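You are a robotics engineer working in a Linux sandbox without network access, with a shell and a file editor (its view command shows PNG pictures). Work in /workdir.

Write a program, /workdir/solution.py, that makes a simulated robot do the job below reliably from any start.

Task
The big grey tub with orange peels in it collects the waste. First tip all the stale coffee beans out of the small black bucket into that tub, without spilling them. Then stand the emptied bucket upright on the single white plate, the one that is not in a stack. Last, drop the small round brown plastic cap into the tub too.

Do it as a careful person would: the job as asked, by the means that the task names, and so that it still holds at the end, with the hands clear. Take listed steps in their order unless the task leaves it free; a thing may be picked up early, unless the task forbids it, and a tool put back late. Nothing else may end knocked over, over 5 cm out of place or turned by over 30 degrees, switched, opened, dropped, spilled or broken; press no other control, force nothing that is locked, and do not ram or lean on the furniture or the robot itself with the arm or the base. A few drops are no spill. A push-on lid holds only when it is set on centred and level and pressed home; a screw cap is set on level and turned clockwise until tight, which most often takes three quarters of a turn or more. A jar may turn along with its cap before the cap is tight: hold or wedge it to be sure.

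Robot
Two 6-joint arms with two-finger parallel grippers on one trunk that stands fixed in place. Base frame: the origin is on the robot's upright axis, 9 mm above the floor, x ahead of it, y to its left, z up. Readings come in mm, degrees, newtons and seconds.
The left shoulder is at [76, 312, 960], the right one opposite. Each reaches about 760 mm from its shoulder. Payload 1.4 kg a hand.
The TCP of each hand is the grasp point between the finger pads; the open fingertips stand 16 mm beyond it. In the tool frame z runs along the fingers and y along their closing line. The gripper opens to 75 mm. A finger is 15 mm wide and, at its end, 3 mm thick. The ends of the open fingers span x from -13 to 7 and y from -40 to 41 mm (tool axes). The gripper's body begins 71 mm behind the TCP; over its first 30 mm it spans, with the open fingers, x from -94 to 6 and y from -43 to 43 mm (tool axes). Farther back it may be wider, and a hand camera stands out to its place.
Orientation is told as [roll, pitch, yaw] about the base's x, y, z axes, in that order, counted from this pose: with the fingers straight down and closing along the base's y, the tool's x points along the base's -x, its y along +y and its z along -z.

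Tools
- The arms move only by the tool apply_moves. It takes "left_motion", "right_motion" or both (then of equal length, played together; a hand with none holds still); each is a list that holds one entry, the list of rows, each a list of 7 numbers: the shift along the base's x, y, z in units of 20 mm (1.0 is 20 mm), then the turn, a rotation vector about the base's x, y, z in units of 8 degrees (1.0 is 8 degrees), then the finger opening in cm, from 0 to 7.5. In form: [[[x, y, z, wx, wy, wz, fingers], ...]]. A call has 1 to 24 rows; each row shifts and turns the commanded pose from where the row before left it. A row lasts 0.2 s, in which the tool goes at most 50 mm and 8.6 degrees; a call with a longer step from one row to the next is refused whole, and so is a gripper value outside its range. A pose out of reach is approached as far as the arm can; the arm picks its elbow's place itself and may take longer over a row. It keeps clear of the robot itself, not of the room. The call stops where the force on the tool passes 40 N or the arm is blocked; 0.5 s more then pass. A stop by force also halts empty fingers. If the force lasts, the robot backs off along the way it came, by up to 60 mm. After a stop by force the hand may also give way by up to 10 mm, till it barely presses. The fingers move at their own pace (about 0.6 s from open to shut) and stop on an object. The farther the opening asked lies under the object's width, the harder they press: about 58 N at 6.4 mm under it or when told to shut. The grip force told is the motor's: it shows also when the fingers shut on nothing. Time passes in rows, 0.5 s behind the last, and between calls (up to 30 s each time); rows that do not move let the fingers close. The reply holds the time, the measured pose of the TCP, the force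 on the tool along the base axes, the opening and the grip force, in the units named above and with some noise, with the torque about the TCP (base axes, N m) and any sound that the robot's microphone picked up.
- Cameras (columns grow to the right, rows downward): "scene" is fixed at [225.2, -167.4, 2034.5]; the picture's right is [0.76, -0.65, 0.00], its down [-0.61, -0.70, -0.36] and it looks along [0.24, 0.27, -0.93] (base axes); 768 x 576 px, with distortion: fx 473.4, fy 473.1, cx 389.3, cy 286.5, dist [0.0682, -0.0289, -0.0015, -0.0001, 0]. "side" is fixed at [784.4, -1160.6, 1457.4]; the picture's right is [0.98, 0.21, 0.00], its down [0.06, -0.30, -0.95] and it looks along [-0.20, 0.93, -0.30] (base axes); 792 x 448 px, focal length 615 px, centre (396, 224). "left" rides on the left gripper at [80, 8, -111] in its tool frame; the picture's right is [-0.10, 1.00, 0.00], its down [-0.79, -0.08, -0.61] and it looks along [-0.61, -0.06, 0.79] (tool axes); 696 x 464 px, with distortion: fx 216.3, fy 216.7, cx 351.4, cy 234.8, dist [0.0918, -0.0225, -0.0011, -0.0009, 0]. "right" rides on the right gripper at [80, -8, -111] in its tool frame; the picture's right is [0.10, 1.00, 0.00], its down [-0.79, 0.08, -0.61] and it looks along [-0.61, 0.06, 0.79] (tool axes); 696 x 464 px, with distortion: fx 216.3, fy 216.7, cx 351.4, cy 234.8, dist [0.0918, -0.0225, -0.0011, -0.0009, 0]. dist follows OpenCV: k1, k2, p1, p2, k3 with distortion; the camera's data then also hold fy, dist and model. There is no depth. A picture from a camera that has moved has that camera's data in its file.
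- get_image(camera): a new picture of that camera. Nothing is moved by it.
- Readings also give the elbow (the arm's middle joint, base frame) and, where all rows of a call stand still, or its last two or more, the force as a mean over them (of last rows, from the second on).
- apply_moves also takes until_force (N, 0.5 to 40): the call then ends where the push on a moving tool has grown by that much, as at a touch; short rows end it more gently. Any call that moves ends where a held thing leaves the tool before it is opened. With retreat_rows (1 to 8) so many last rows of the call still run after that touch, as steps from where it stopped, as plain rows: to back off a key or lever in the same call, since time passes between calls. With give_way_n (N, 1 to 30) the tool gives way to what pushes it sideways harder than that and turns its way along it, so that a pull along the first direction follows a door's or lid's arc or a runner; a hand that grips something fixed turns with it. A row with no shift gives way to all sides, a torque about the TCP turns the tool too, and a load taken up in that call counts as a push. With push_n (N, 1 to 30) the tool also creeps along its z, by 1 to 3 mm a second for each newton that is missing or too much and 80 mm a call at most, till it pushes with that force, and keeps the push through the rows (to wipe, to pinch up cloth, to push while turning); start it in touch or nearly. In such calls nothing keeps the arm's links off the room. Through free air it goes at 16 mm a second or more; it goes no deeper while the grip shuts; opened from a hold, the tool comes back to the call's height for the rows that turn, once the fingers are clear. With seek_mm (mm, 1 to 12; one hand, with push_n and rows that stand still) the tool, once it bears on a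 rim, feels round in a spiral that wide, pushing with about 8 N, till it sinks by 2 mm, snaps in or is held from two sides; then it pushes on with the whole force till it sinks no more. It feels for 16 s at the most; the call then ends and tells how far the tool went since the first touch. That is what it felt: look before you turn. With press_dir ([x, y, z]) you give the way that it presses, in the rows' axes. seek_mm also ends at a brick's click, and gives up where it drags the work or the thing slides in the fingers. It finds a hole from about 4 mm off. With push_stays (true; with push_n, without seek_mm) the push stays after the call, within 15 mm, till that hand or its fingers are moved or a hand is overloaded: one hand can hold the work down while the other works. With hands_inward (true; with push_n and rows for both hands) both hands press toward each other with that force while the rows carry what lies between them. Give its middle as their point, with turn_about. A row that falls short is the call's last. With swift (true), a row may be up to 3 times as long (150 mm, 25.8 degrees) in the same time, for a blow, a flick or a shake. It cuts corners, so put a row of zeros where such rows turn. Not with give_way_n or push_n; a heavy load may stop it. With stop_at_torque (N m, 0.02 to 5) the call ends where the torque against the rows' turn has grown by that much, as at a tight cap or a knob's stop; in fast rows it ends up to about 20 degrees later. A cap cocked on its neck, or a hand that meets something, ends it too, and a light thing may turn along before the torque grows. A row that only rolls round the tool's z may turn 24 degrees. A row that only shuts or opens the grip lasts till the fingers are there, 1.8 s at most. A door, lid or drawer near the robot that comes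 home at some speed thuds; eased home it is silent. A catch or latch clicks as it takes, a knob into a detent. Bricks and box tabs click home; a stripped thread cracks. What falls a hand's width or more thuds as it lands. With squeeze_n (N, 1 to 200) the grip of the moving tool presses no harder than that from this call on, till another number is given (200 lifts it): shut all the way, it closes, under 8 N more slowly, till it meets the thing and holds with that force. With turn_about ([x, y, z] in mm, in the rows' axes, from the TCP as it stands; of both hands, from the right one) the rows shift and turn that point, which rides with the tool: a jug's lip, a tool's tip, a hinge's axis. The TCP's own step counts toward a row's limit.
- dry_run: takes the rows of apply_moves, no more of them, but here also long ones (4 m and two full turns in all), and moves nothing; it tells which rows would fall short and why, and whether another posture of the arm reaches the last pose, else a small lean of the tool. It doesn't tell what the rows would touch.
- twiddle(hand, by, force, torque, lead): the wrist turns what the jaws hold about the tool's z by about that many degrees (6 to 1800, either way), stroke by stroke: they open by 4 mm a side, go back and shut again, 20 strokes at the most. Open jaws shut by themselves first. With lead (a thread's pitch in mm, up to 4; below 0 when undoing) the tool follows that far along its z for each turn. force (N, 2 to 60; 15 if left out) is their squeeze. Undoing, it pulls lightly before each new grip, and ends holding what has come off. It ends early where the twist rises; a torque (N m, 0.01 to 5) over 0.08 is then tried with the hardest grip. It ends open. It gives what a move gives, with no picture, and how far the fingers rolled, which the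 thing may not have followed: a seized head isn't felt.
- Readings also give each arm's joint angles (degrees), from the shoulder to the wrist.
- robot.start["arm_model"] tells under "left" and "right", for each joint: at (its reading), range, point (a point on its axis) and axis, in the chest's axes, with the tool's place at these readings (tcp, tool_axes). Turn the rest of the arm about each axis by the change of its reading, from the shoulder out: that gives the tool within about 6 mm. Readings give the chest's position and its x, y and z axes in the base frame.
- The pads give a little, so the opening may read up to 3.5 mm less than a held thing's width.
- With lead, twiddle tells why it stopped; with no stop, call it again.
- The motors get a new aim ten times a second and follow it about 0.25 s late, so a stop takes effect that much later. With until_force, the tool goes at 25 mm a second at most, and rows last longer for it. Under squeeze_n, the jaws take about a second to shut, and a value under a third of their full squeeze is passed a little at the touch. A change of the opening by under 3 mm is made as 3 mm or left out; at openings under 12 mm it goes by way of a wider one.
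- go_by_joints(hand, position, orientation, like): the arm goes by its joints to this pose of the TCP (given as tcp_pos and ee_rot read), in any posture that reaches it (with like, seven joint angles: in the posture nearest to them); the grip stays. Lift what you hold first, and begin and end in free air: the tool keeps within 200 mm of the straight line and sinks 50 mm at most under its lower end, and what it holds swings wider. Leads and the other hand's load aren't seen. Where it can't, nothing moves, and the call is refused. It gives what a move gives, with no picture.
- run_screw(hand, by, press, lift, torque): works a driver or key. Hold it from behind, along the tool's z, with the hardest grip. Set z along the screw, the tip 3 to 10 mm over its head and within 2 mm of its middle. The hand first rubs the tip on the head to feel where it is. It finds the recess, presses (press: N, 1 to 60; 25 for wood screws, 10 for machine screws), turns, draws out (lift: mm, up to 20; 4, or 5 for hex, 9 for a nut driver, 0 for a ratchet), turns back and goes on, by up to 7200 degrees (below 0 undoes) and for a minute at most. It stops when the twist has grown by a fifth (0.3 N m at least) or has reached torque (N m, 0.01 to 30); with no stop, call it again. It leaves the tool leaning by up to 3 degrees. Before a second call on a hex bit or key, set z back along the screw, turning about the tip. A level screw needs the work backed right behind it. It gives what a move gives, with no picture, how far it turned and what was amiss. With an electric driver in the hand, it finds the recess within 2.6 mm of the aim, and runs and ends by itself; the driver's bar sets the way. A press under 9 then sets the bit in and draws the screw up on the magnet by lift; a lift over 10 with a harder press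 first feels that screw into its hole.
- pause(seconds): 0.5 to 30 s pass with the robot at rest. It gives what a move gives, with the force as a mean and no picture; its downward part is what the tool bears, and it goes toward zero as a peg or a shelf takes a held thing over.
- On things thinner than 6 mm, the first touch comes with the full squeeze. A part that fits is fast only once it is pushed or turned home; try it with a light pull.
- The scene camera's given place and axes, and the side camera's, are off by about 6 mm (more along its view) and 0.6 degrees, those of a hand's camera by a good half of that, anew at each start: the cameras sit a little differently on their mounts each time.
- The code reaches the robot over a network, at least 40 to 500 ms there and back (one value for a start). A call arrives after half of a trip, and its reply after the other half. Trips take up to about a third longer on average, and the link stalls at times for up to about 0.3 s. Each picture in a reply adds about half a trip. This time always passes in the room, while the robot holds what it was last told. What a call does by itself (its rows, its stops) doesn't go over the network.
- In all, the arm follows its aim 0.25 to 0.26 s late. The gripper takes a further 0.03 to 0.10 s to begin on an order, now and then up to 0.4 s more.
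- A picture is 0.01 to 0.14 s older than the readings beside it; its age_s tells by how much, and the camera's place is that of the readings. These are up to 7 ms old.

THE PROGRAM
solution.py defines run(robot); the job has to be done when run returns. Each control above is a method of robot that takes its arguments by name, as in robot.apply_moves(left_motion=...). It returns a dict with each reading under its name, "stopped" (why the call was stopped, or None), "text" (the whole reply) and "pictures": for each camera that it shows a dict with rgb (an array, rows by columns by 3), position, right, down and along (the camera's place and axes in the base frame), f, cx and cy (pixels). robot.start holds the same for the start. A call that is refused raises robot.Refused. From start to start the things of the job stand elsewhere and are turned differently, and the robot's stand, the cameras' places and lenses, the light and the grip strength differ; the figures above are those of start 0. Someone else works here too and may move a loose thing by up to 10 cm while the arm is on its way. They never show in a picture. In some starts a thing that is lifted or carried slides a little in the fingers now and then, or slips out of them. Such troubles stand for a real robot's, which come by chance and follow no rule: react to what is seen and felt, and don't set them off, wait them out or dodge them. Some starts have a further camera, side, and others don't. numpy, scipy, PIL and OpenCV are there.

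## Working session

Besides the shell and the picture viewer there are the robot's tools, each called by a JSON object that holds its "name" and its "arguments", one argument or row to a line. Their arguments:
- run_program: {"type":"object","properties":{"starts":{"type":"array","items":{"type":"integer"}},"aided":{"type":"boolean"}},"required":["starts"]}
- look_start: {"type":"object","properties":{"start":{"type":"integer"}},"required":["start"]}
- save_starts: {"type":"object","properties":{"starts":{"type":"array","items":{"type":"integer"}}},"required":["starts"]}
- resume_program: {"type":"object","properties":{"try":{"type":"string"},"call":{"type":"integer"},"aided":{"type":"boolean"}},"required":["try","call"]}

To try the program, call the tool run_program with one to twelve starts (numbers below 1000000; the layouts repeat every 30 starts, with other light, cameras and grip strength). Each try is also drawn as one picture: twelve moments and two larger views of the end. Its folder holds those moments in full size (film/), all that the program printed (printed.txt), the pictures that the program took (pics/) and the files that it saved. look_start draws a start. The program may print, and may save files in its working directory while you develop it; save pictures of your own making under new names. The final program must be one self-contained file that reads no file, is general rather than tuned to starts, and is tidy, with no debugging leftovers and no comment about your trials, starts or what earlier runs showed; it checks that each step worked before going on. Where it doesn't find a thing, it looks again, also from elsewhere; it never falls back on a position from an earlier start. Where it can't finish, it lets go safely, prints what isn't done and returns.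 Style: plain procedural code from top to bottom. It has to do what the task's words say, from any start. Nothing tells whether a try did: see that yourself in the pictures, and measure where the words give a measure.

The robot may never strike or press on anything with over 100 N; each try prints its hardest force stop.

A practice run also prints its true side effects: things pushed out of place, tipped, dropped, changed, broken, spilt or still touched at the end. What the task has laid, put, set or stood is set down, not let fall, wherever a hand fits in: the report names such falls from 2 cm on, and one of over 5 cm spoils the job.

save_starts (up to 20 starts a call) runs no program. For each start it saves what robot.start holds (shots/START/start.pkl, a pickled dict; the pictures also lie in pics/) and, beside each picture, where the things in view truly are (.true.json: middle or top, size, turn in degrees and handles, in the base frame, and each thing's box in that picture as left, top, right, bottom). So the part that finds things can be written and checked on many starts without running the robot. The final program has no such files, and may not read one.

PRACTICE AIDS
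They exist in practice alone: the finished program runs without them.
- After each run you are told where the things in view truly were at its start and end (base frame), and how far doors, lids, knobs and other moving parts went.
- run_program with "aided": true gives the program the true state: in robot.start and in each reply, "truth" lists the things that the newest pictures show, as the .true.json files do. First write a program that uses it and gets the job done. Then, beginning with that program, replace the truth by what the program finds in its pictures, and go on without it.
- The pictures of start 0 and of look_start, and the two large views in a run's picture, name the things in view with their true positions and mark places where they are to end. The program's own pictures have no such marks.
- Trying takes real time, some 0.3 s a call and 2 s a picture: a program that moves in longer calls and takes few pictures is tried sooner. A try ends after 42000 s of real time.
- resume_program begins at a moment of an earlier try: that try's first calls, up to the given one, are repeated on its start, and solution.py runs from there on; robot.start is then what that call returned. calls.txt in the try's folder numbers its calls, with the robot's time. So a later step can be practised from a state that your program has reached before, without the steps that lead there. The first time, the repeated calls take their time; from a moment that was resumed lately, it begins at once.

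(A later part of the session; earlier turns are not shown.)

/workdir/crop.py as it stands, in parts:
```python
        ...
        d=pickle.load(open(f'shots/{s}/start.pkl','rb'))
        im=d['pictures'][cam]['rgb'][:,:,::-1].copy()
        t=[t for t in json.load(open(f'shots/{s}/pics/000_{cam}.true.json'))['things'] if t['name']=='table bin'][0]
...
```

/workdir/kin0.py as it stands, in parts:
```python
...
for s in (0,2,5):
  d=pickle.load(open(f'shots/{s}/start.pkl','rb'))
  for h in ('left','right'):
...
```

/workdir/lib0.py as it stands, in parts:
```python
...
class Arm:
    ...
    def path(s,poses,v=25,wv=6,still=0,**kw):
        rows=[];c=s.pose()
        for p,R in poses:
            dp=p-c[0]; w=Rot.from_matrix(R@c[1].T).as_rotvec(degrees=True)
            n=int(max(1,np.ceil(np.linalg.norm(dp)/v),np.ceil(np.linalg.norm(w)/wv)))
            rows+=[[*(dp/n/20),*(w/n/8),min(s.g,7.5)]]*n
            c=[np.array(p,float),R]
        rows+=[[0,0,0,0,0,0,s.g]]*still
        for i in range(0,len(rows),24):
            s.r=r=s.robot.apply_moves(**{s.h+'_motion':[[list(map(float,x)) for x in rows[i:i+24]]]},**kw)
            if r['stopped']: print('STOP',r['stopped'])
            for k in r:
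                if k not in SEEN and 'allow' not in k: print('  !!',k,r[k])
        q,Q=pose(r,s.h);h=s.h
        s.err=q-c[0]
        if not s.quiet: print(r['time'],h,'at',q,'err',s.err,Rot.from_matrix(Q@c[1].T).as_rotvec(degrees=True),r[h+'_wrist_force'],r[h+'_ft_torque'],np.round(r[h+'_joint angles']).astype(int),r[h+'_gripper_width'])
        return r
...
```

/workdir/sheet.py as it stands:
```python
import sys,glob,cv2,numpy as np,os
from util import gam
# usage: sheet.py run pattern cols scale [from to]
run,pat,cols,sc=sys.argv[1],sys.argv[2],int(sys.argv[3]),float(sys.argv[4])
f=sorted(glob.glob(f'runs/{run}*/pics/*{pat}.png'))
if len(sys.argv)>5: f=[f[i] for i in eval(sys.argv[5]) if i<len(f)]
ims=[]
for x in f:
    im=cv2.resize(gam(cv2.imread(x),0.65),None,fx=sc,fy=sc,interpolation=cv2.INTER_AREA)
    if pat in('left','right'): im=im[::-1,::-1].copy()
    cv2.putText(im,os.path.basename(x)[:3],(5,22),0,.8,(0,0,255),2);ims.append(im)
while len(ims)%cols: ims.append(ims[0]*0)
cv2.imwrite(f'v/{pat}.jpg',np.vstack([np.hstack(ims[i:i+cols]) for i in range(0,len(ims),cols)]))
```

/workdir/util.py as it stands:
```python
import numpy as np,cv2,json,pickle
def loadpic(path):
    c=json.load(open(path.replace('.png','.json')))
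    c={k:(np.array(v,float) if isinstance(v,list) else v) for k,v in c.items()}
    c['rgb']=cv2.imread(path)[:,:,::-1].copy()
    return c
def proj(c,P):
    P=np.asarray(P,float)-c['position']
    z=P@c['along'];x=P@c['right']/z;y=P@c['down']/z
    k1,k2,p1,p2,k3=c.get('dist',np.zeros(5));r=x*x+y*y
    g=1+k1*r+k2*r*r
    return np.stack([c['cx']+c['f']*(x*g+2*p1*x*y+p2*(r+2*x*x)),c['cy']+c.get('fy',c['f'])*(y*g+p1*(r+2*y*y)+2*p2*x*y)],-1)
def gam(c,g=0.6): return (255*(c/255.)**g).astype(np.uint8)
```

```bash
cd /workdir; sed -i "s/'allow' not in k/'allow' not in k and 'mean' not in k/" lib0.py; grep -E "lean|open|shut|wait" runs/005*/printed.txt | cut -c1-125; grep '!!' runs/005*/printed.txt | grep -v mean | head
```

```text
lean 30 30 None chord 27 496.0
   open bin [543.0, -68.0, 944.0] 0 93.0 in tool [24.4 64.5 39.6] err [-0.4  1.6  0.7] w 50.0 [-2.4, -0.4, 1.2] [-0.04, 0.07,
   shut bin [549.0, -66.0, 945.0] 2 86.0 in tool [17.  64.5 40.4] err [-0.2  0.7 -2.1] w 6.8 [-7.2, -2.6, -0.3] [0.0, -0.08, 
   wait bin [548.0, -76.0, 949.0] 2 79.0 in tool [28.7 58.9 65.7] err [ 0.5 -1.2 -4.2] w 3.7 [-3.9, -0.8, -3.3] [-0.11, -0.06
lean 30 22 None chord 22 506.0
   open bin [554.0, -71.0, 944.0] 0 79.0 in tool [24.8 65.8 44.9] err [ 1.   0.3 -2.7] w 49.6 [-8.7, -1.6, -4.6] [0.0, -0.05,
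   shut bin [554.0, -74.0, 944.0] 0 79.0 in tool [24.9 62.5 43.9] err [ 0.1  0.3 -0.9] w 4.1 [-4.1, -1.1, 0.5] [0.07, 0.07, -
   wait bin [544.0, -81.0, 962.0] 2 79.0 in tool [28.1 60.7 45.6] err [ -1.8  -2.6 -16.8] w 4.1 [0.5, 0.1, -2.2] [-0.07, -0.0
lean 45 30 None chord 38 432.0
   open bin [543.0, -75.0, 944.0] 0 78.0 in tool [33.4 66.  27.6] err [ 0.2  0.1 -1.4] w 50.0 [-5.4, -1.2, -2.3] [0.02, -0.06
   shut bin [545.0, -80.0, 945.0] 1 79.0 in tool [34.9 57.1 27.6] err [1.5 3.4 1.3] w 11.2 [-0.2, 1.4, 2.7] [0.22, 0.41, 0.03
   wait bin [541.0, -85.0, 975.0] 2 78.0 in tool [38.5 58.5 32.8] err [ 1.  -1.5  2.3] w 4.1 [1.3, -0.1, -3.8] [-0.17, 0.01, 
lean 45 38 None chord 46 434.0
   open bin [546.0, -75.0, 944.0] 0 78.0 in tool [32.1 65.5 18.8] err [ 0.9  0.8 -0.4] w 49.6 [4.2, 0.6, 3.1] [-0.02, 0.02, -
   shut bin [550.0, -81.0, 945.0] 1 78.0 in tool [34.1 55.8 20.4] err [2.6 2.8 2.4] w 15.3 [-0.3, -0.1, 2.6] [0.21, 0.29, 0.0
   wait bin [537.0, -96.0, 955.0] 14 78.0 in tool [44.  51.  30.2] err [-3.6 -3.9 -7.5] w 11.6 [-1.3, -0.4, -2.6] [-0.12, 0.0
lean 55 30 None chord 49 401.0
   open bin [559.0, -89.0, 944.0] 0 77.0 in tool [41.1 66.8 16.8] err [ 0.7 -0.8  0.2] w 50.7 [-6.7, -1.4, -1.1] [0.01, -0.12
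   shut bin [562.0, -95.0, 945.0] 1 77.0 in tool [41.  57.3 17.4] err [1.3 2.8 0.5] w 11.2 [-1.1, -0.5, 0.5] [0.13, 0.35, 0.1
   wait bin [557.0, -102.0, 978.0] 3 76.0 in tool [42.7 54.3 19.5] err [ 0.9 -0.5  2.4] w 11.2 [5.4, 1.5, -0.1] [-0.16, -0.01
lean 55 22 None chord 38 394.0
   open bin [547.0, -81.0, 944.0] 0 76.0 in tool [41.  66.1 26. ] err [-0.2 -0.  -2.5] w 50.0 [-2.9, -1.1, -1.7] [-0.02, -0.0
   shut bin [545.0, -84.0, 944.0] 0 79.0 in tool [44.8 61.7 23.9] err [1.  1.4 1.3] w 4.4 [0.0, 0.5, 0.0] [0.03, 0.33, 0.03]
   wait bin [543.0, -89.0, 983.0] 1 78.0 in tool [46.1 59.9 25.8] err [ 1.7 -0.8  5.6] w 4.4 [4.3, 1.1, 0.2] [-0.12, -0.02, -
lean 55 36 None chord 58 393.0
   open bin [542.0, -76.0, 944.0] 0 78.0 in tool [36.4 65.8  8.4] err [ 0.6  0.2 -2.6] w 50.3 [5.0, 2.6, 2.5] [-0.02, 0.09, -
   shut bin [548.0, -81.0, 945.0] 1 79.0 in tool [37.3 55.9 11.7] err [2.1 3.7 2.8] w 15.3 [1.0, 1.0, 2.5] [0.18, 0.49, 0.06]
   wait bin [541.0, -94.0, 964.0] 10 78.0 in tool [45.4 51.1 19.2] err [-0.6 -2.2 -3.5] w 14.6 [0.8, 0.2, -2.9] [-0.16, -0.01
lean 65 30 None chord 69 370.0
   open bin [560.0, -87.0, 944.0] 0 75.0 in tool [43.5 65.6  0.4] err [ 0.2  0.3 -1.8] w 49.6 [0.2, 0.0, 0.7] [-0.01, 0.06, -
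   shut bin [564.0, -87.0, 945.0] 2 75.0 in tool [47.1 63.8  1.7] err [3.2 1.6 5. ] w 36.7 [0.4, 0.7, 0.7] [0.0, 0.02, -0.09]
   wait bin [541.0, -103.0, 960.0] 16 79.0 in tool [62.3 55.7 -3.9] err [-2.4 -2.6 -5.4] w 35.4 [1.4, -0.2, -3.2] [-0.09, -0.
lean 65 22 None chord 52 349.0
   open bin [540.0, -91.0, 944.0] 0 77.0 in tool [47.2 65.5 12. ] err [-0.3  0.5 -1.4] w 50.3 [-1.2, 0.1, 1.4] [0.0, 0.06, -0
   shut bin [534.0, -96.0, 945.0] 2 85.0 in tool [53.1 58.8  6.5] err [0.5 2.3 3.5] w 8.2 [-1.7, -0.5, 3.8] [0.04, 0.66, 0.11
   wait bin [539.0, -100.0, 972.0] 5 77.0 in tool [51.3 59.4 18.3] err [-0.8 -1.8 -1.4] w 4.4 [1.3, 0.7, -3.6] [-0.17, 0.05, 
lean 55 30 15 chord 49 418.0
   open bin [557.0, -73.0, 944.0] 0 79.0 in tool [49.7 66.   5.5] err [ 0.7 -0.   0.5] w 50.0 [1.6, 1.2, 1.2] [-0.05, 0.1, -0
   shut bin [573.0, -73.0, 946.0] 2 66.0 in tool [42.4 61.9 17. ] err [1.6 1.4 2.2] w 12.2 [-0.3, 0.1, 2.0] [0.08, -0.05, 0.0
   wait bin [566.0, -80.0, 977.0] 4 65.0 in tool [43.7 59.1 18.1] err [-0.5 -1.3  1.5] w 12.2 [2.9, 0.7, -2.7] [-0.11, -0.02,
lean 55 30 -12 chord 49 396.0
   open bin [558.0, -72.0, 944.0] 0 65.0 in tool [33.9 66.1 27.4] err [0.3 0.  0.5] w 50.0 [-2.2, 0.2, 0.3] [0.01, 0.01, -0.0
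   shut bin [547.0, -75.0, 945.0] 1 80.0 in tool [43.8 62.  17.1] err [2.  2.8 2.6] w 4.4 [-0.8, 0.1, 2.6] [0.04, 0.63, 0.09]
   wait bin [542.0, -83.0, 977.0] 1 79.0 in tool [45.6 59.6 18.9] err [ 1.3 -1.3  3.5] w 4.4 [5.5, 2.4, 0.3] [-0.15, -0.03, -
  !! right hand out of reach, approached as far as the arm can row 1 (row 1: the arm can't take that pose from this posture; short by 0.0 mm and 4.0 degrees)
  !! right hand out of reach, approached as far as the arm can row 4 (row 4: the arm can't take that pose from this posture; short by 8.0 mm and 0.0 degrees)
  !! right hand out of reach, approached as far as the arm can row 1 (row 1: the arm can't take that pose from this posture; short by 5.0 mm and 0.0 degrees)
  !! right hand out of reach, approached as far as the arm can row 2 (row 2: the arm can't take that pose from this posture; short by 11.0 mm and 1.0 degrees)
  !! right hand out of reach, approached as far as the arm can row 1 (row 1: the arm can't take that pose from this posture; short by 0.0 mm and 4.0 degrees)
  !! right hand out of reach, approached as far as the arm can row 1 (row 1: the arm can't take that pose from this posture; short by 0.0 mm and 3.0 degrees)
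```

```bash
cd /workdir; grep -v mean runs/005*/printed.txt | head -16 | cut -c1-170; python3 sheet.py 005 right 3 0.6 "range(2,8)"
```

```text
   first bin [543.0, -68.0, 944.0] 0 93.0 in tool [-24.3 158.5 246.3] err [-3.  -3.8 -1.3] w 50.0 [-2.2, -2.9, -4.2] [0.02, 0.08, 0.05]
lean 30 30 None chord 27 496.0
   open bin [543.0, -68.0, 944.0] 0 93.0 in tool [24.4 64.5 39.6] err [-0.4  1.6  0.7] w 50.0 [-2.4, -0.4, 1.2] [-0.04, 0.07, -0.04]
   shut bin [549.0, -66.0, 945.0] 2 86.0 in tool [17.  64.5 40.4] err [-0.2  0.7 -2.1] w 6.8 [-7.2, -2.6, -0.3] [0.0, -0.08, -0.01]
   up   bin [548.0, -76.0, 952.0] 2 79.0 in tool [29.7 59.9 65.5] err [ 1.  -2.1 -0.9] w 3.7 [5.1, 2.4, 1.9] [-0.15, 0.06, -0.05]
   wait bin [548.0, -76.0, 949.0] 2 79.0 in tool [28.7 58.9 65.7] err [ 0.5 -1.2 -4.2] w 3.7 [-3.9, -0.8, -3.3] [-0.11, -0.06, 0.03]
   down bin [554.0, -71.0, 944.0] 0 79.0 in tool [29.2 59.5 62. ] err [ 0.1  0.9 21.4] w 3.7 [-2.0, -0.6, 9.5] [-0.03, 0.33, 0.09]
  !! right hand out of reach, approached as far as the arm can row 1 (row 1: the arm can't take that pose from this posture; short by 0.0 mm and 4.0 degrees)
   off  bin [554.0, -71.0, 944.0] 0 79.0 in tool [-4.4 58.2 80.8] err [  5.    3.7 -42.8] w 49.6 [9.0, 2.9, 2.3] [0.0, 0.05, 0.07]
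lean 30 22 None chord 22 506.0
   open bin [554.0, -71.0, 944.0] 0 79.0 in tool [24.8 65.8 44.9] err [ 1.   0.3 -2.7] w 49.6 [-8.7, -1.6, -4.6] [0.0, -0.05, -0.03]
   shut bin [554.0, -74.0, 944.0] 0 79.0 in tool [24.9 62.5 43.9] err [ 0.1  0.3 -0.9] w 4.1 [-4.1, -1.1, 0.5] [0.07, 0.07, -0.05]
  !! right hand out of reach, approached as far as the arm can row 4 (row 4: the arm can't take that pose from this posture; short by 8.0 mm and 0.0 degrees)
  !! right hand out of reach, approached as far as the arm can row 1 (row 1: the arm can't take that pose from this posture; short by 5.0 mm and 0.0 degrees)
   up   bin [544.0, -81.0, 959.0] 2 79.0 in tool [22.1 61.7 42.6] err [ -4.1  -3.9 -25.1] w 4.1 [1.6, -0.3, -2.2] [-0.14, 0.08, 0.04]
  !! right hand out of reach, approached as far as the arm can row 2 (row 2: the arm can't take that pose from this posture; short by 11.0 mm and 1.0 degrees)
```

View /workdir/v/right.jpg

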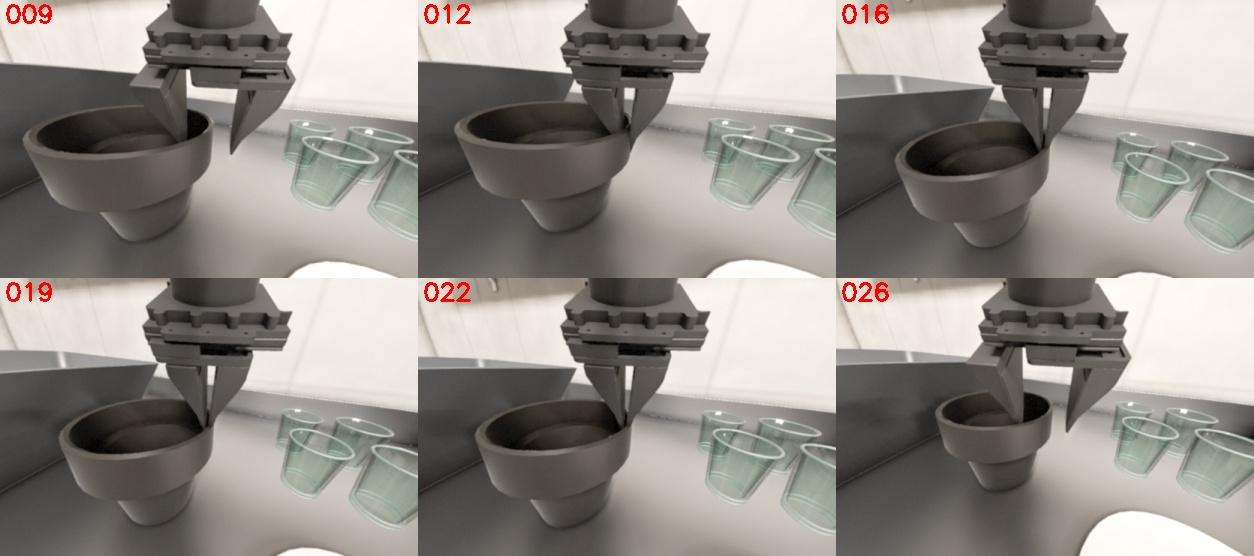

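```bash
cd /workdir; cat > ortho.py <<'E'
from util import *
xs=np.arange(1050,200,-2.5);ys=np.arange(1150,-700,-2.5)
X,Y=np.meshgrid(xs,ys,indexing='ij')
ims=[]
for s in (0,3,7,8,9,11,14,24,27,28,31,35):
    d=pickle.load(open(f'shots/{s}/start.pkl','rb'));c=d['pictures']['scene']
    uv=proj(c,np.stack([X,Y,X*0+900],-1)).astype(np.float32)
    im=cv2.remap(c['rgb'],uv[...,0],uv[...,1],cv2.INTER_LINEAR)[:,:,::-1].copy()
    cv2.putText(im,str(s),(5,25),0,1,(0,0,255),2);ims.append(im)
cv2.imwrite('v/c.jpg',cv2.resize(np.vstack([np.hstack(ims[i:i+3]) for i in range(0,12,3)]),None,fx=.85,fy=.85,interpolation=cv2.INTER_AREA))
E
python3 ortho.py
```

```text
(no output)
```

View /workdir/v/c.jpg

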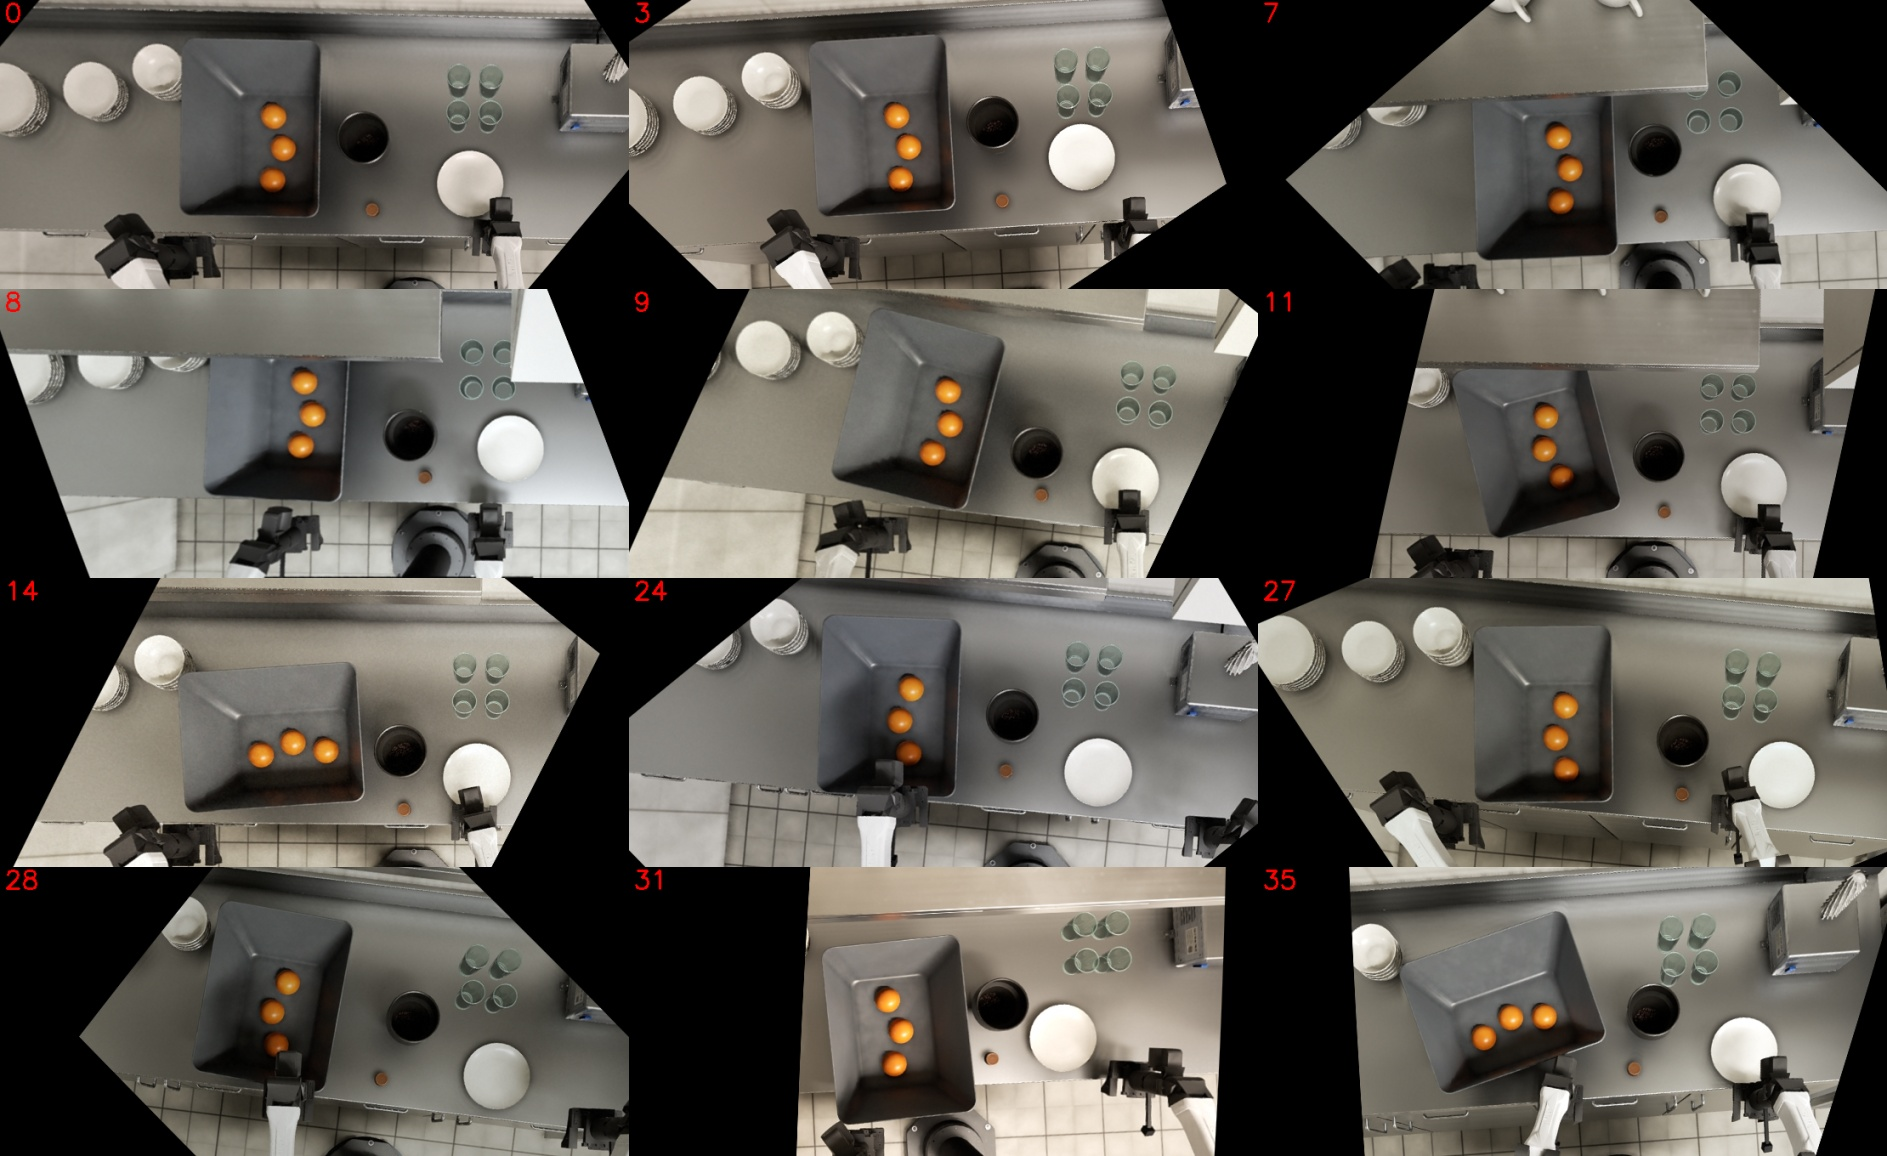

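```bash
cd /workdir; mkdir -p src; cat > src/a_head.py <<'E'
"""Tip the beans from the bucket into the tub, stand the bucket on the plate, drop the cap into the tub.

The left arm pours and fetches the cap; the right arm stands the bucket on the plate. The bucket is
wider than the gripper, so a hand pinches the wall of its collar. Lengths are in mm, angles in degrees.
"""
import cv2
import numpy as np
from scipy.ndimage import map_coordinates
from scipy.optimize import least_squares
from scipy.spatial.transform import Rotation

UP = np.array([0.0, 0.0, 1.0])
FINGERS_DOWN = np.diag([-1.0, 1.0, -1.0])
ARM_BASE = {"left": np.array([60.0, 300.0, 960.0]), "right": np.array([60.0, -300.0, 960.0])}
UPPER_ARM, FOREARM = 264.0, 252.3

WORKTOP = 880.0
BUCKET_RADIUS, BUCKET_HEIGHT = 71.0, 118.0
TUB_HALF, TUB_HEIGHT = np.array([230.0, 180.0]), 160.0
PLATE_HALF, PLATE_HEIGHT = np.array([98.0, 93.0]), 22.0
CAP_RADIUS, CAP_HEIGHT = 19.5, 18.0


class Trouble(Exception):
    """A step that cannot be carried out."""


# ---------------------------------------------------------------- geometry

def turn(axes, degrees):
    return Rotation.from_euler(axes, degrees, degrees=True).as_matrix()


def spin(vector):
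    return Rotation.from_rotvec(vector, degrees=True).as_matrix()


def unit(v):
    return v / (np.linalg.norm(v, axis=-1, keepdims=True) + 1e-9)


def apart(a, b):
    """Distance as seen from above."""
    return np.linalg.norm(np.asarray(a)[..., :2] - np.asarray(b)[..., :2], axis=-1)


def bearing(v):
    return np.degrees(np.arctan2(v[1], v[0]))


def ring(count):
    """Unit vectors round a level circle."""
    angle = np.arange(count) * 2 * np.pi / count
    return np.stack([np.cos(angle), np.sin(angle), np.zeros(count)], axis=1)


def project(picture, points):
    """Pixels at which a camera sees these points."""
    rel = np.asarray(points, float) - picture["position"]
    depth = np.maximum(rel @ picture["along"], 1.0)
    x, y = rel @ picture["right"] / depth, rel @ picture["down"] / depth
    k1, k2, p1, p2, _ = picture.get("dist", np.zeros(5))
    r2 = np.minimum(x * x + y * y, 4.0)
    gain = 1 + k1 * r2 + k2 * r2 * r2
    u = x * gain + 2 * p1 * x * y + p2 * (r2 + 2 * x * x)
    v = y * gain + 2 * p2 * x * y + p1 * (r2 + 2 * y * y)
    return np.stack([picture["cx"] + picture["f"] * u,
                     picture["cy"] + picture.get("fy", picture["f"]) * v], axis=-1)
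E
cat > src/b_scene.py <<'E'


# ---------------------------------------------------------------- the scene camera

def top_view(picture, height, step):
    """The picture redrawn on a level plane: colours, the plane's points, and which of them are in view."""
    x, y = np.meshgrid(np.arange(200, 1050, step), np.arange(-700, 800, step), indexing="ij")
    points = np.stack([x, y, np.full(x.shape, height)], axis=-1)
    pixels = project(picture, points).astype(np.float32)
    rgb = cv2.remap(picture["rgb"].astype(np.float32), pixels, None, cv2.INTER_LINEAR,
                    borderMode=cv2.BORDER_REPLICATE)
    return rgb, points, in_view(picture, pixels)


def in_view(picture, pixels):
    rows, columns = picture["rgb"].shape[:2]
    return np.all((pixels > 2) & (pixels < [columns - 3, rows - 3]), axis=-1)


def slopes(rgb, blur):
    """Relative change of brightness per pixel, along the rows' and the columns' index."""
    level = np.log(cv2.GaussianBlur(rgb.astype(np.float32).mean(axis=2), (0, 0), blur) + 20)
    return np.stack(np.gradient(level), axis=-1)


def edge_field(rgb, blur, faint):
    """Direction toward the brighter side, of length near 1 on any edge that is more than faint."""
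    field = slopes(rgb, blur)
    return field / np.sqrt((field ** 2).sum(axis=-1, keepdims=True) + faint ** 2)


def correlate(image, offsets, weights):
    """At each pixel, the weighted mean of the image over these offsets."""
    cells = np.round(offsets).astype(int)
    reach = np.abs(cells).max()
    kernel = np.zeros((2 * reach + 1, 2 * reach + 1), np.float32)
    np.add.at(kernel, tuple((cells + reach).T), weights / len(cells))
    return cv2.filter2D(image.astype(np.float32), -1, kernel, borderType=cv2.BORDER_CONSTANT)


def round_match(field, offsets):
    """How well each pixel is the middle of a round outline that is brighter outside than inside."""
    normals = unit(offsets)
    return sum(correlate(field[..., i], offsets, normals[:, i]) for i in range(2))


def disc_mean(image, radius):
    kernel = cv2.getStructuringElement(cv2.MORPH_ELLIPSE, (2 * int(radius) + 1,) * 2).astype(np.float32)
    return cv2.filter2D(image.astype(np.float32), -1, kernel / kernel.sum())


def peak(score, points):
    cell = np.unravel_index(np.argmax(score), score.shape)
    return float(score[cell]), points[cell]


def balanced(rgb):
    """Colours with the camera's cast taken out."""
    lit = rgb[(rgb.mean(axis=2) > 40) & (rgb.max(axis=2) < 240)].astype(np.float32)
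    return rgb / np.median(lit / lit.mean(axis=1, keepdims=True), axis=0)


def warmth(rgb):
    """0 for grey, rising toward 1 for brown and orange."""
    red, _, blue = np.moveaxis(cv2.GaussianBlur(balanced(rgb), (0, 0), 0.8), 2, 0)
    return (red - blue) / (red + blue + 30)


def find_bucket(picture, floor):
    """Middle of the rim of the upright bucket that stands at this height."""
    rgb, points, seen = top_view(picture, floor + BUCKET_HEIGHT, 2.0)
    field = edge_field(rgb, 1.0, 0.04) * seen[..., None]
    circle = ring(180)[:, :2]
    outline = sum(round_match(field, circle * radius / 2.0) for radius in (BUCKET_RADIUS, BUCKET_RADIUS - 7)) / 2
    grey = rgb.mean(axis=2)
    inside, around = disc_mean(grey, 25), correlate(grey, circle * 48, np.ones(len(circle)))
    score, place = peak(outline * (inside < 0.7 * around), points)
    LOG.append(("bucket", score))  # DEV
    return place if score > 0.4 else None


def find_plate(picture, floor):
    """Middle of the white plate whose outline has its true size on the worktop, as no stack's top has."""
    rgb, points, seen = top_view(picture, floor + PLATE_HEIGHT, 2.0)
    field = edge_field(rgb, 1.0, 0.05) * seen[..., None]
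    oval = ring(240) * [*PLATE_HALF / 2.0, 0]
    outline = np.max([-round_match(field, (oval @ turn("z", yaw))[:, :2]) for yaw in range(0, 180, 20)], axis=0)
    score, place = peak(outline, points)
    LOG.append(("plate", score))  # DEV
    return place if score > 0.3 else None


def find_tub(picture, floor):
    """Middle of the rim and yaw of the tub that has orange peel in it."""
    rgb, points, seen = top_view(picture, floor + 20, 3.0)
    peel = cv2.erode(((warmth(rgb) > 0.45) & seen).astype(np.uint8), np.ones((11, 11), np.uint8))
    if not peel.any():
        return None
    near_peel = apart(points, points[peel > 0].mean(axis=0)) < 140
    rgb, points, seen = top_view(picture, floor + TUB_HEIGHT, 3.0)
    field = edge_field(rgb, 0.8, 0.03) * seen[..., None]
    run_along = np.linspace(-0.9, 0.9, 100)
    best = (0.0, None, None)
    for yaw in np.arange(-90, 90, 1.5):
        axes = turn("z", yaw)[:2, :2].T
        outline = 0
        for i in range(2):
            side = axes[i] * (TUB_HALF[i] - 2) + np.outer(run_along, axes[1 - i]) * TUB_HALF[1 - i]
            across = (field @ axes[i]) ** 2 - (field @ axes[1 - i]) ** 2
            outline = outline + correlate(across, np.vstack([side, -side]) / 3.0, np.full(200, 0.5))
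        best = max(best, (*peak(cv2.GaussianBlur(outline, (0, 0), 1.0) * near_peel, points), yaw), key=lambda b: b[0])
    LOG.append(("tub", best[0]))  # DEV
    return {"rim": best[1], "yaw": best[2]} if best[0] > 0.2 else None


def find_cap(picture, floor):
    """Middle of the small brown spot with nothing else brown or orange round it."""
    rgb, points, seen = top_view(picture, floor + 0.7 * CAP_HEIGHT, 2.0)
    warm = warmth(rgb) * seen
    around = correlate(np.abs(warm), ring(60)[:, :2] * (CAP_RADIUS + 10) / 2.0, np.ones(60))
    score, place = peak(disc_mean(warm, CAP_RADIUS / 2.0) - 1.5 * around, points)
    LOG.append(("cap", score))  # DEV
    return place if score > 0.1 else None


def find_glasses(picture, floor):
    """Points at which there is green glass."""
    rgb, points, seen = top_view(picture, floor + 70, 4.0)
    red, green, blue = np.moveaxis(cv2.GaussianBlur(balanced(rgb), (0, 0), 1.5), 2, 0)
    tinted = ((green - red) / (green + red + 30) > 0.03) & (green > blue) & seen
    return points[cv2.morphologyEx(tinted.astype(np.uint8), cv2.MORPH_OPEN, np.ones((4, 4), np.uint8)) > 0]
E
cat > t_scene.py <<'E'
import pickle,json,glob,time,sys
LOG=[]
exec(open('src/a_head.py').read());exec(open('src/b_scene.py').read())
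np.set_printoptions(precision=0,suppress=True,sign=' ')
for s in eval(sys.argv[1]):
    d=pickle.load(open(f'shots/{s}/start.pkl','rb'));c=d['pictures']['scene']
    T={t['name']:t for f in glob.glob(f'shots/{s}/pics/*.true.json') for t in json.load(open(f))['things']}
    LOG.clear();t=time.time()
    b,p,tub,cap,g=[f(c,880.) for f in (find_bucket,find_plate,find_tub,find_cap,find_glasses)]
    e=lambda v,n: 'NONE' if v is None else '%4d%4d'%tuple(v[:2]-T[n]['centre'][:2])
    print('%3d'%s,e(b,'table bin'),'|',e(p,'breakfast plate'),'|',e(tub and tub['rim'],'bussing tub'),tub and '%5.1f'%((tub['yaw']-T['bussing tub']['yaw']+90)%180-90),'|',e(cap,'lid'),'|',' '.join('%.2f'%x[1] for x in LOG),len(g),len(g) and np.ptp(g,axis=0)[:2],'%.1fs'%(time.time()-t))
E
python3 t_scene.py "range(40)"
```

```text
  0    1   5 |   -2   7 |    3   3  -0.5 |    0   5 | 0.75 0.84 0.76 0.31 938 [ 164.  148.] 2.0s
  1    4   6 |    4   4 |    0  10   0.0 |    3   7 | 0.76 0.77 0.70 0.28 162 [  44.  132.] 1.8s
  2  -10   0 |   -8   0 | NONE None |  -10  -3 | 0.82 0.75 0.30 321 [ 148.  140.] 0.4s
  3   -8  -5 |  -13  -5 | NONE None |  -11  -5 | 0.87 0.89 0.32 915 [ 164.  148.] 0.4s
  4    9 -21 |   10 -21 |    3 -17  -0.5 |    9 -20 | 0.84 0.74 0.72 0.23 1151 [ 172.  188.] 1.8s
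  5    0  -9 |    4  -5 |   -1  -4   0.5 |  175 258 | 0.73 0.70 0.52 0.21 386 [  52.  152.] 1.8s
  6    2   2 |    1   1 |    3   2   0.5 |    0   1 | 0.84 0.84 0.75 0.32 1141 [ 188.  152.] 1.9s
  7   -2   7 |   -1   3 |  -12  13   1.0 |   -7   5 | 0.71 0.70 0.52 0.25 346 [ 152.  144.] 1.8s
  8    6   8 |    8   8 |  -38  59 -90.0 |    6   5 | 0.79 0.77 0.44 0.27 399 [ 144.  152.] 1.8s
  9    1  -5 |    3  -6 |   -1  -3  -1.0 |   -1  -5 | 0.76 0.78 0.62 0.31 550 [ 156.  160.] 1.8s
 10  -13  16 |   -8  17 |  -15  19   0.0 |  -15  16 | 0.78 0.63 0.72 0.26 93 [ 124.   28.] 1.8s
 11  -20  -1 |  -17   2 |  -18  -1   1.0 |  -20  -1 | 0.89 0.80 0.47 0.24 525 [ 152.  144.] 1.8s
 12    0  -8 |   -2 -10 |    0  -5  -0.5 |   -3  -9 | 0.84 0.81 0.67 0.30 632 [ 156.  160.] 1.7s
 13   12   9 |   13   8 |    9  11   1.0 |    9   8 | 0.81 0.84 0.78 0.32 1050 [ 184.  160.] 1.9s
 14   -2   8 |   -4   5 | NONE None |   -6   7 | 0.70 0.75 0.30 310 [ 132.  144.] 0.4s
 15    7   3 |    5   4 | NONE None |    7   4 | 0.83 0.87 0.31 753 [ 160.  152.] 0.4s
 16   -7   0 |  -11  -3 |   -7   1  -1.0 |  -12  -2 | 0.79 0.78 0.62 0.31 563 [ 156.  156.] 1.8s
 17    5  -4 |    9  -5 |  -19  -3   0.0 |    5  -6 | 0.78 0.81 0.47 0.28 458 [ 148.  148.] 1.8s
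 18   14 -15 |   16 -17 |   12 -16  -0.5 |   12 -17 | 0.84 0.76 0.59 0.31 692 [ 160.  160.] 1.8s
 19    1  -9 |    1  -6 |  -39  57 -89.5 |  231 276 | 0.71 0.75 0.47 0.32 124 [  28.  132.] 1.8s
 20   22  -7 |   23  -8 |   22  -6   0.0 |   24  -8 | 0.81 0.85 0.49 0.21 285 [  60.  136.] 1.8s
 21    7  -9 |   13  -7 |    9   2   0.5 |  273 291 | 0.77 0.63 0.40 0.24 0 0 1.8s
 22    1  -1 |    2  -3 | NONE None |    0  -3 | 0.75 0.76 0.29 347 [ 148.  148.] 0.4s
 23    7 -25 |   10 -23 |   15 -14  -0.5 |    9 -18 | 0.80 0.70 0.74 0.26 1061 [ 168.  184.] 1.9s
 24   16  -9 |   15 -13 |   16  -4   0.5 |   11  -9 | 0.78 0.70 0.49 0.31 618 [ 160.  156.] 1.9s
 25    1   0 |    0   0 |    0   2   0.5 |   -1   0 | 0.88 0.73 0.68 0.26 629 [ 156.  148.] 1.8s
 26   -7   6 |   -5  10 |   -9   5  -1.0 |   -8   7 | 0.85 0.71 0.73 0.31 925 [ 164.  160.] 1.9s
 27    9   4 |    7   4 |    5   7   0.0 |    5   5 | 0.83 0.88 0.72 0.32 932 [ 168.  156.] 1.8s
 28    3 -10 |   -1  -7 |   33 -15  -0.5 |    0  -7 | 0.81 0.85 0.49 0.31 906 [ 168.  164.] 1.8s
 29    4   1 |    1  -1 |    3   5   0.0 |    2   0 | 0.72 0.74 0.56 0.31 557 [ 152.  156.] 1.8s
 30    3  -7 |    0  -9 |    3  -3  -0.5 |   -4  -7 | 0.79 0.71 0.70 0.31 669 [ 152.  148.] 1.8s
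 31    0   8 |   -4  10 |   -3  13   0.0 |   95 291 | 0.79 0.77 0.75 0.22 784 [ 148.  152.] 1.8s
 32   12  10 |   12  12 |   12  14  -0.5 |   10  11 | 0.83 0.74 0.77 0.32 740 [ 164.  156.] 1.8s
 33    8   7 |    5   7 |   10  11   0.5 |    7   7 | 0.87 0.83 0.76 0.31 900 [ 164.  156.] 1.8s
 34  -11  -3 |   -8   1 |   -9  -5  -0.5 |  -11  -2 | 0.70 0.68 0.51 0.21 290 [  64.  136.] 1.8s
 35    6  13 |    6  13 | NONE None |    3  12 | 0.84 0.79 0.31 1027 [ 184.  156.] 0.4s
 36   -4  -2 |   -7  -3 | NONE None |   -8  -3 | 0.81 0.84 0.31 938 [ 168.  152.] 0.4s
 37    2   5 |    3   5 |    3   7  -0.5 |    1   7 | 0.89 0.71 0.71 0.32 688 [ 152.  148.] 1.8s
 38    0   8 |    0   4 |    1  11   0.0 |   -2   7 | 0.78 0.75 0.57 0.31 462 [ 140.  148.] 1.7s
 39   -7  -5 |   -7  -6 |  -10  -3   0.5 |   -9  -7 | 0.75 0.75 0.67 0.31 614 [ 160.  156.] 1.8s
```

```bash
cd /workdir; cat > dbg1.py <<'E'
import pickle,json,glob,time,sys
LOG=[]
exec(open('src/a_head.py').read());exec(open('src/b_scene.py').read())
rows=[]
for s in (2,8,17,19,28):
    d=pickle.load(open(f'shots/{s}/start.pkl','rb'));c=d['pictures']['scene']
    rgb,pts,seen=top_view(c,1040.,3.0)
    w=warmth(rgb)
    f=edge_field(rgb,.8,.03)
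    g=lambda a:np.repeat(np.clip(a,0,255)[...,None],3,2)
    rows.append(np.hstack([x[::-1,::-1][:,20:340] for x in (rgb[...,::-1],g(w*300),g(128+w*2000),g(255*(f**2).sum(-1)))]).astype(np.uint8))
cv2.imwrite('v/c.jpg',np.vstack(rows))
E
python3 dbg1.py
```

```text
(no output)
```

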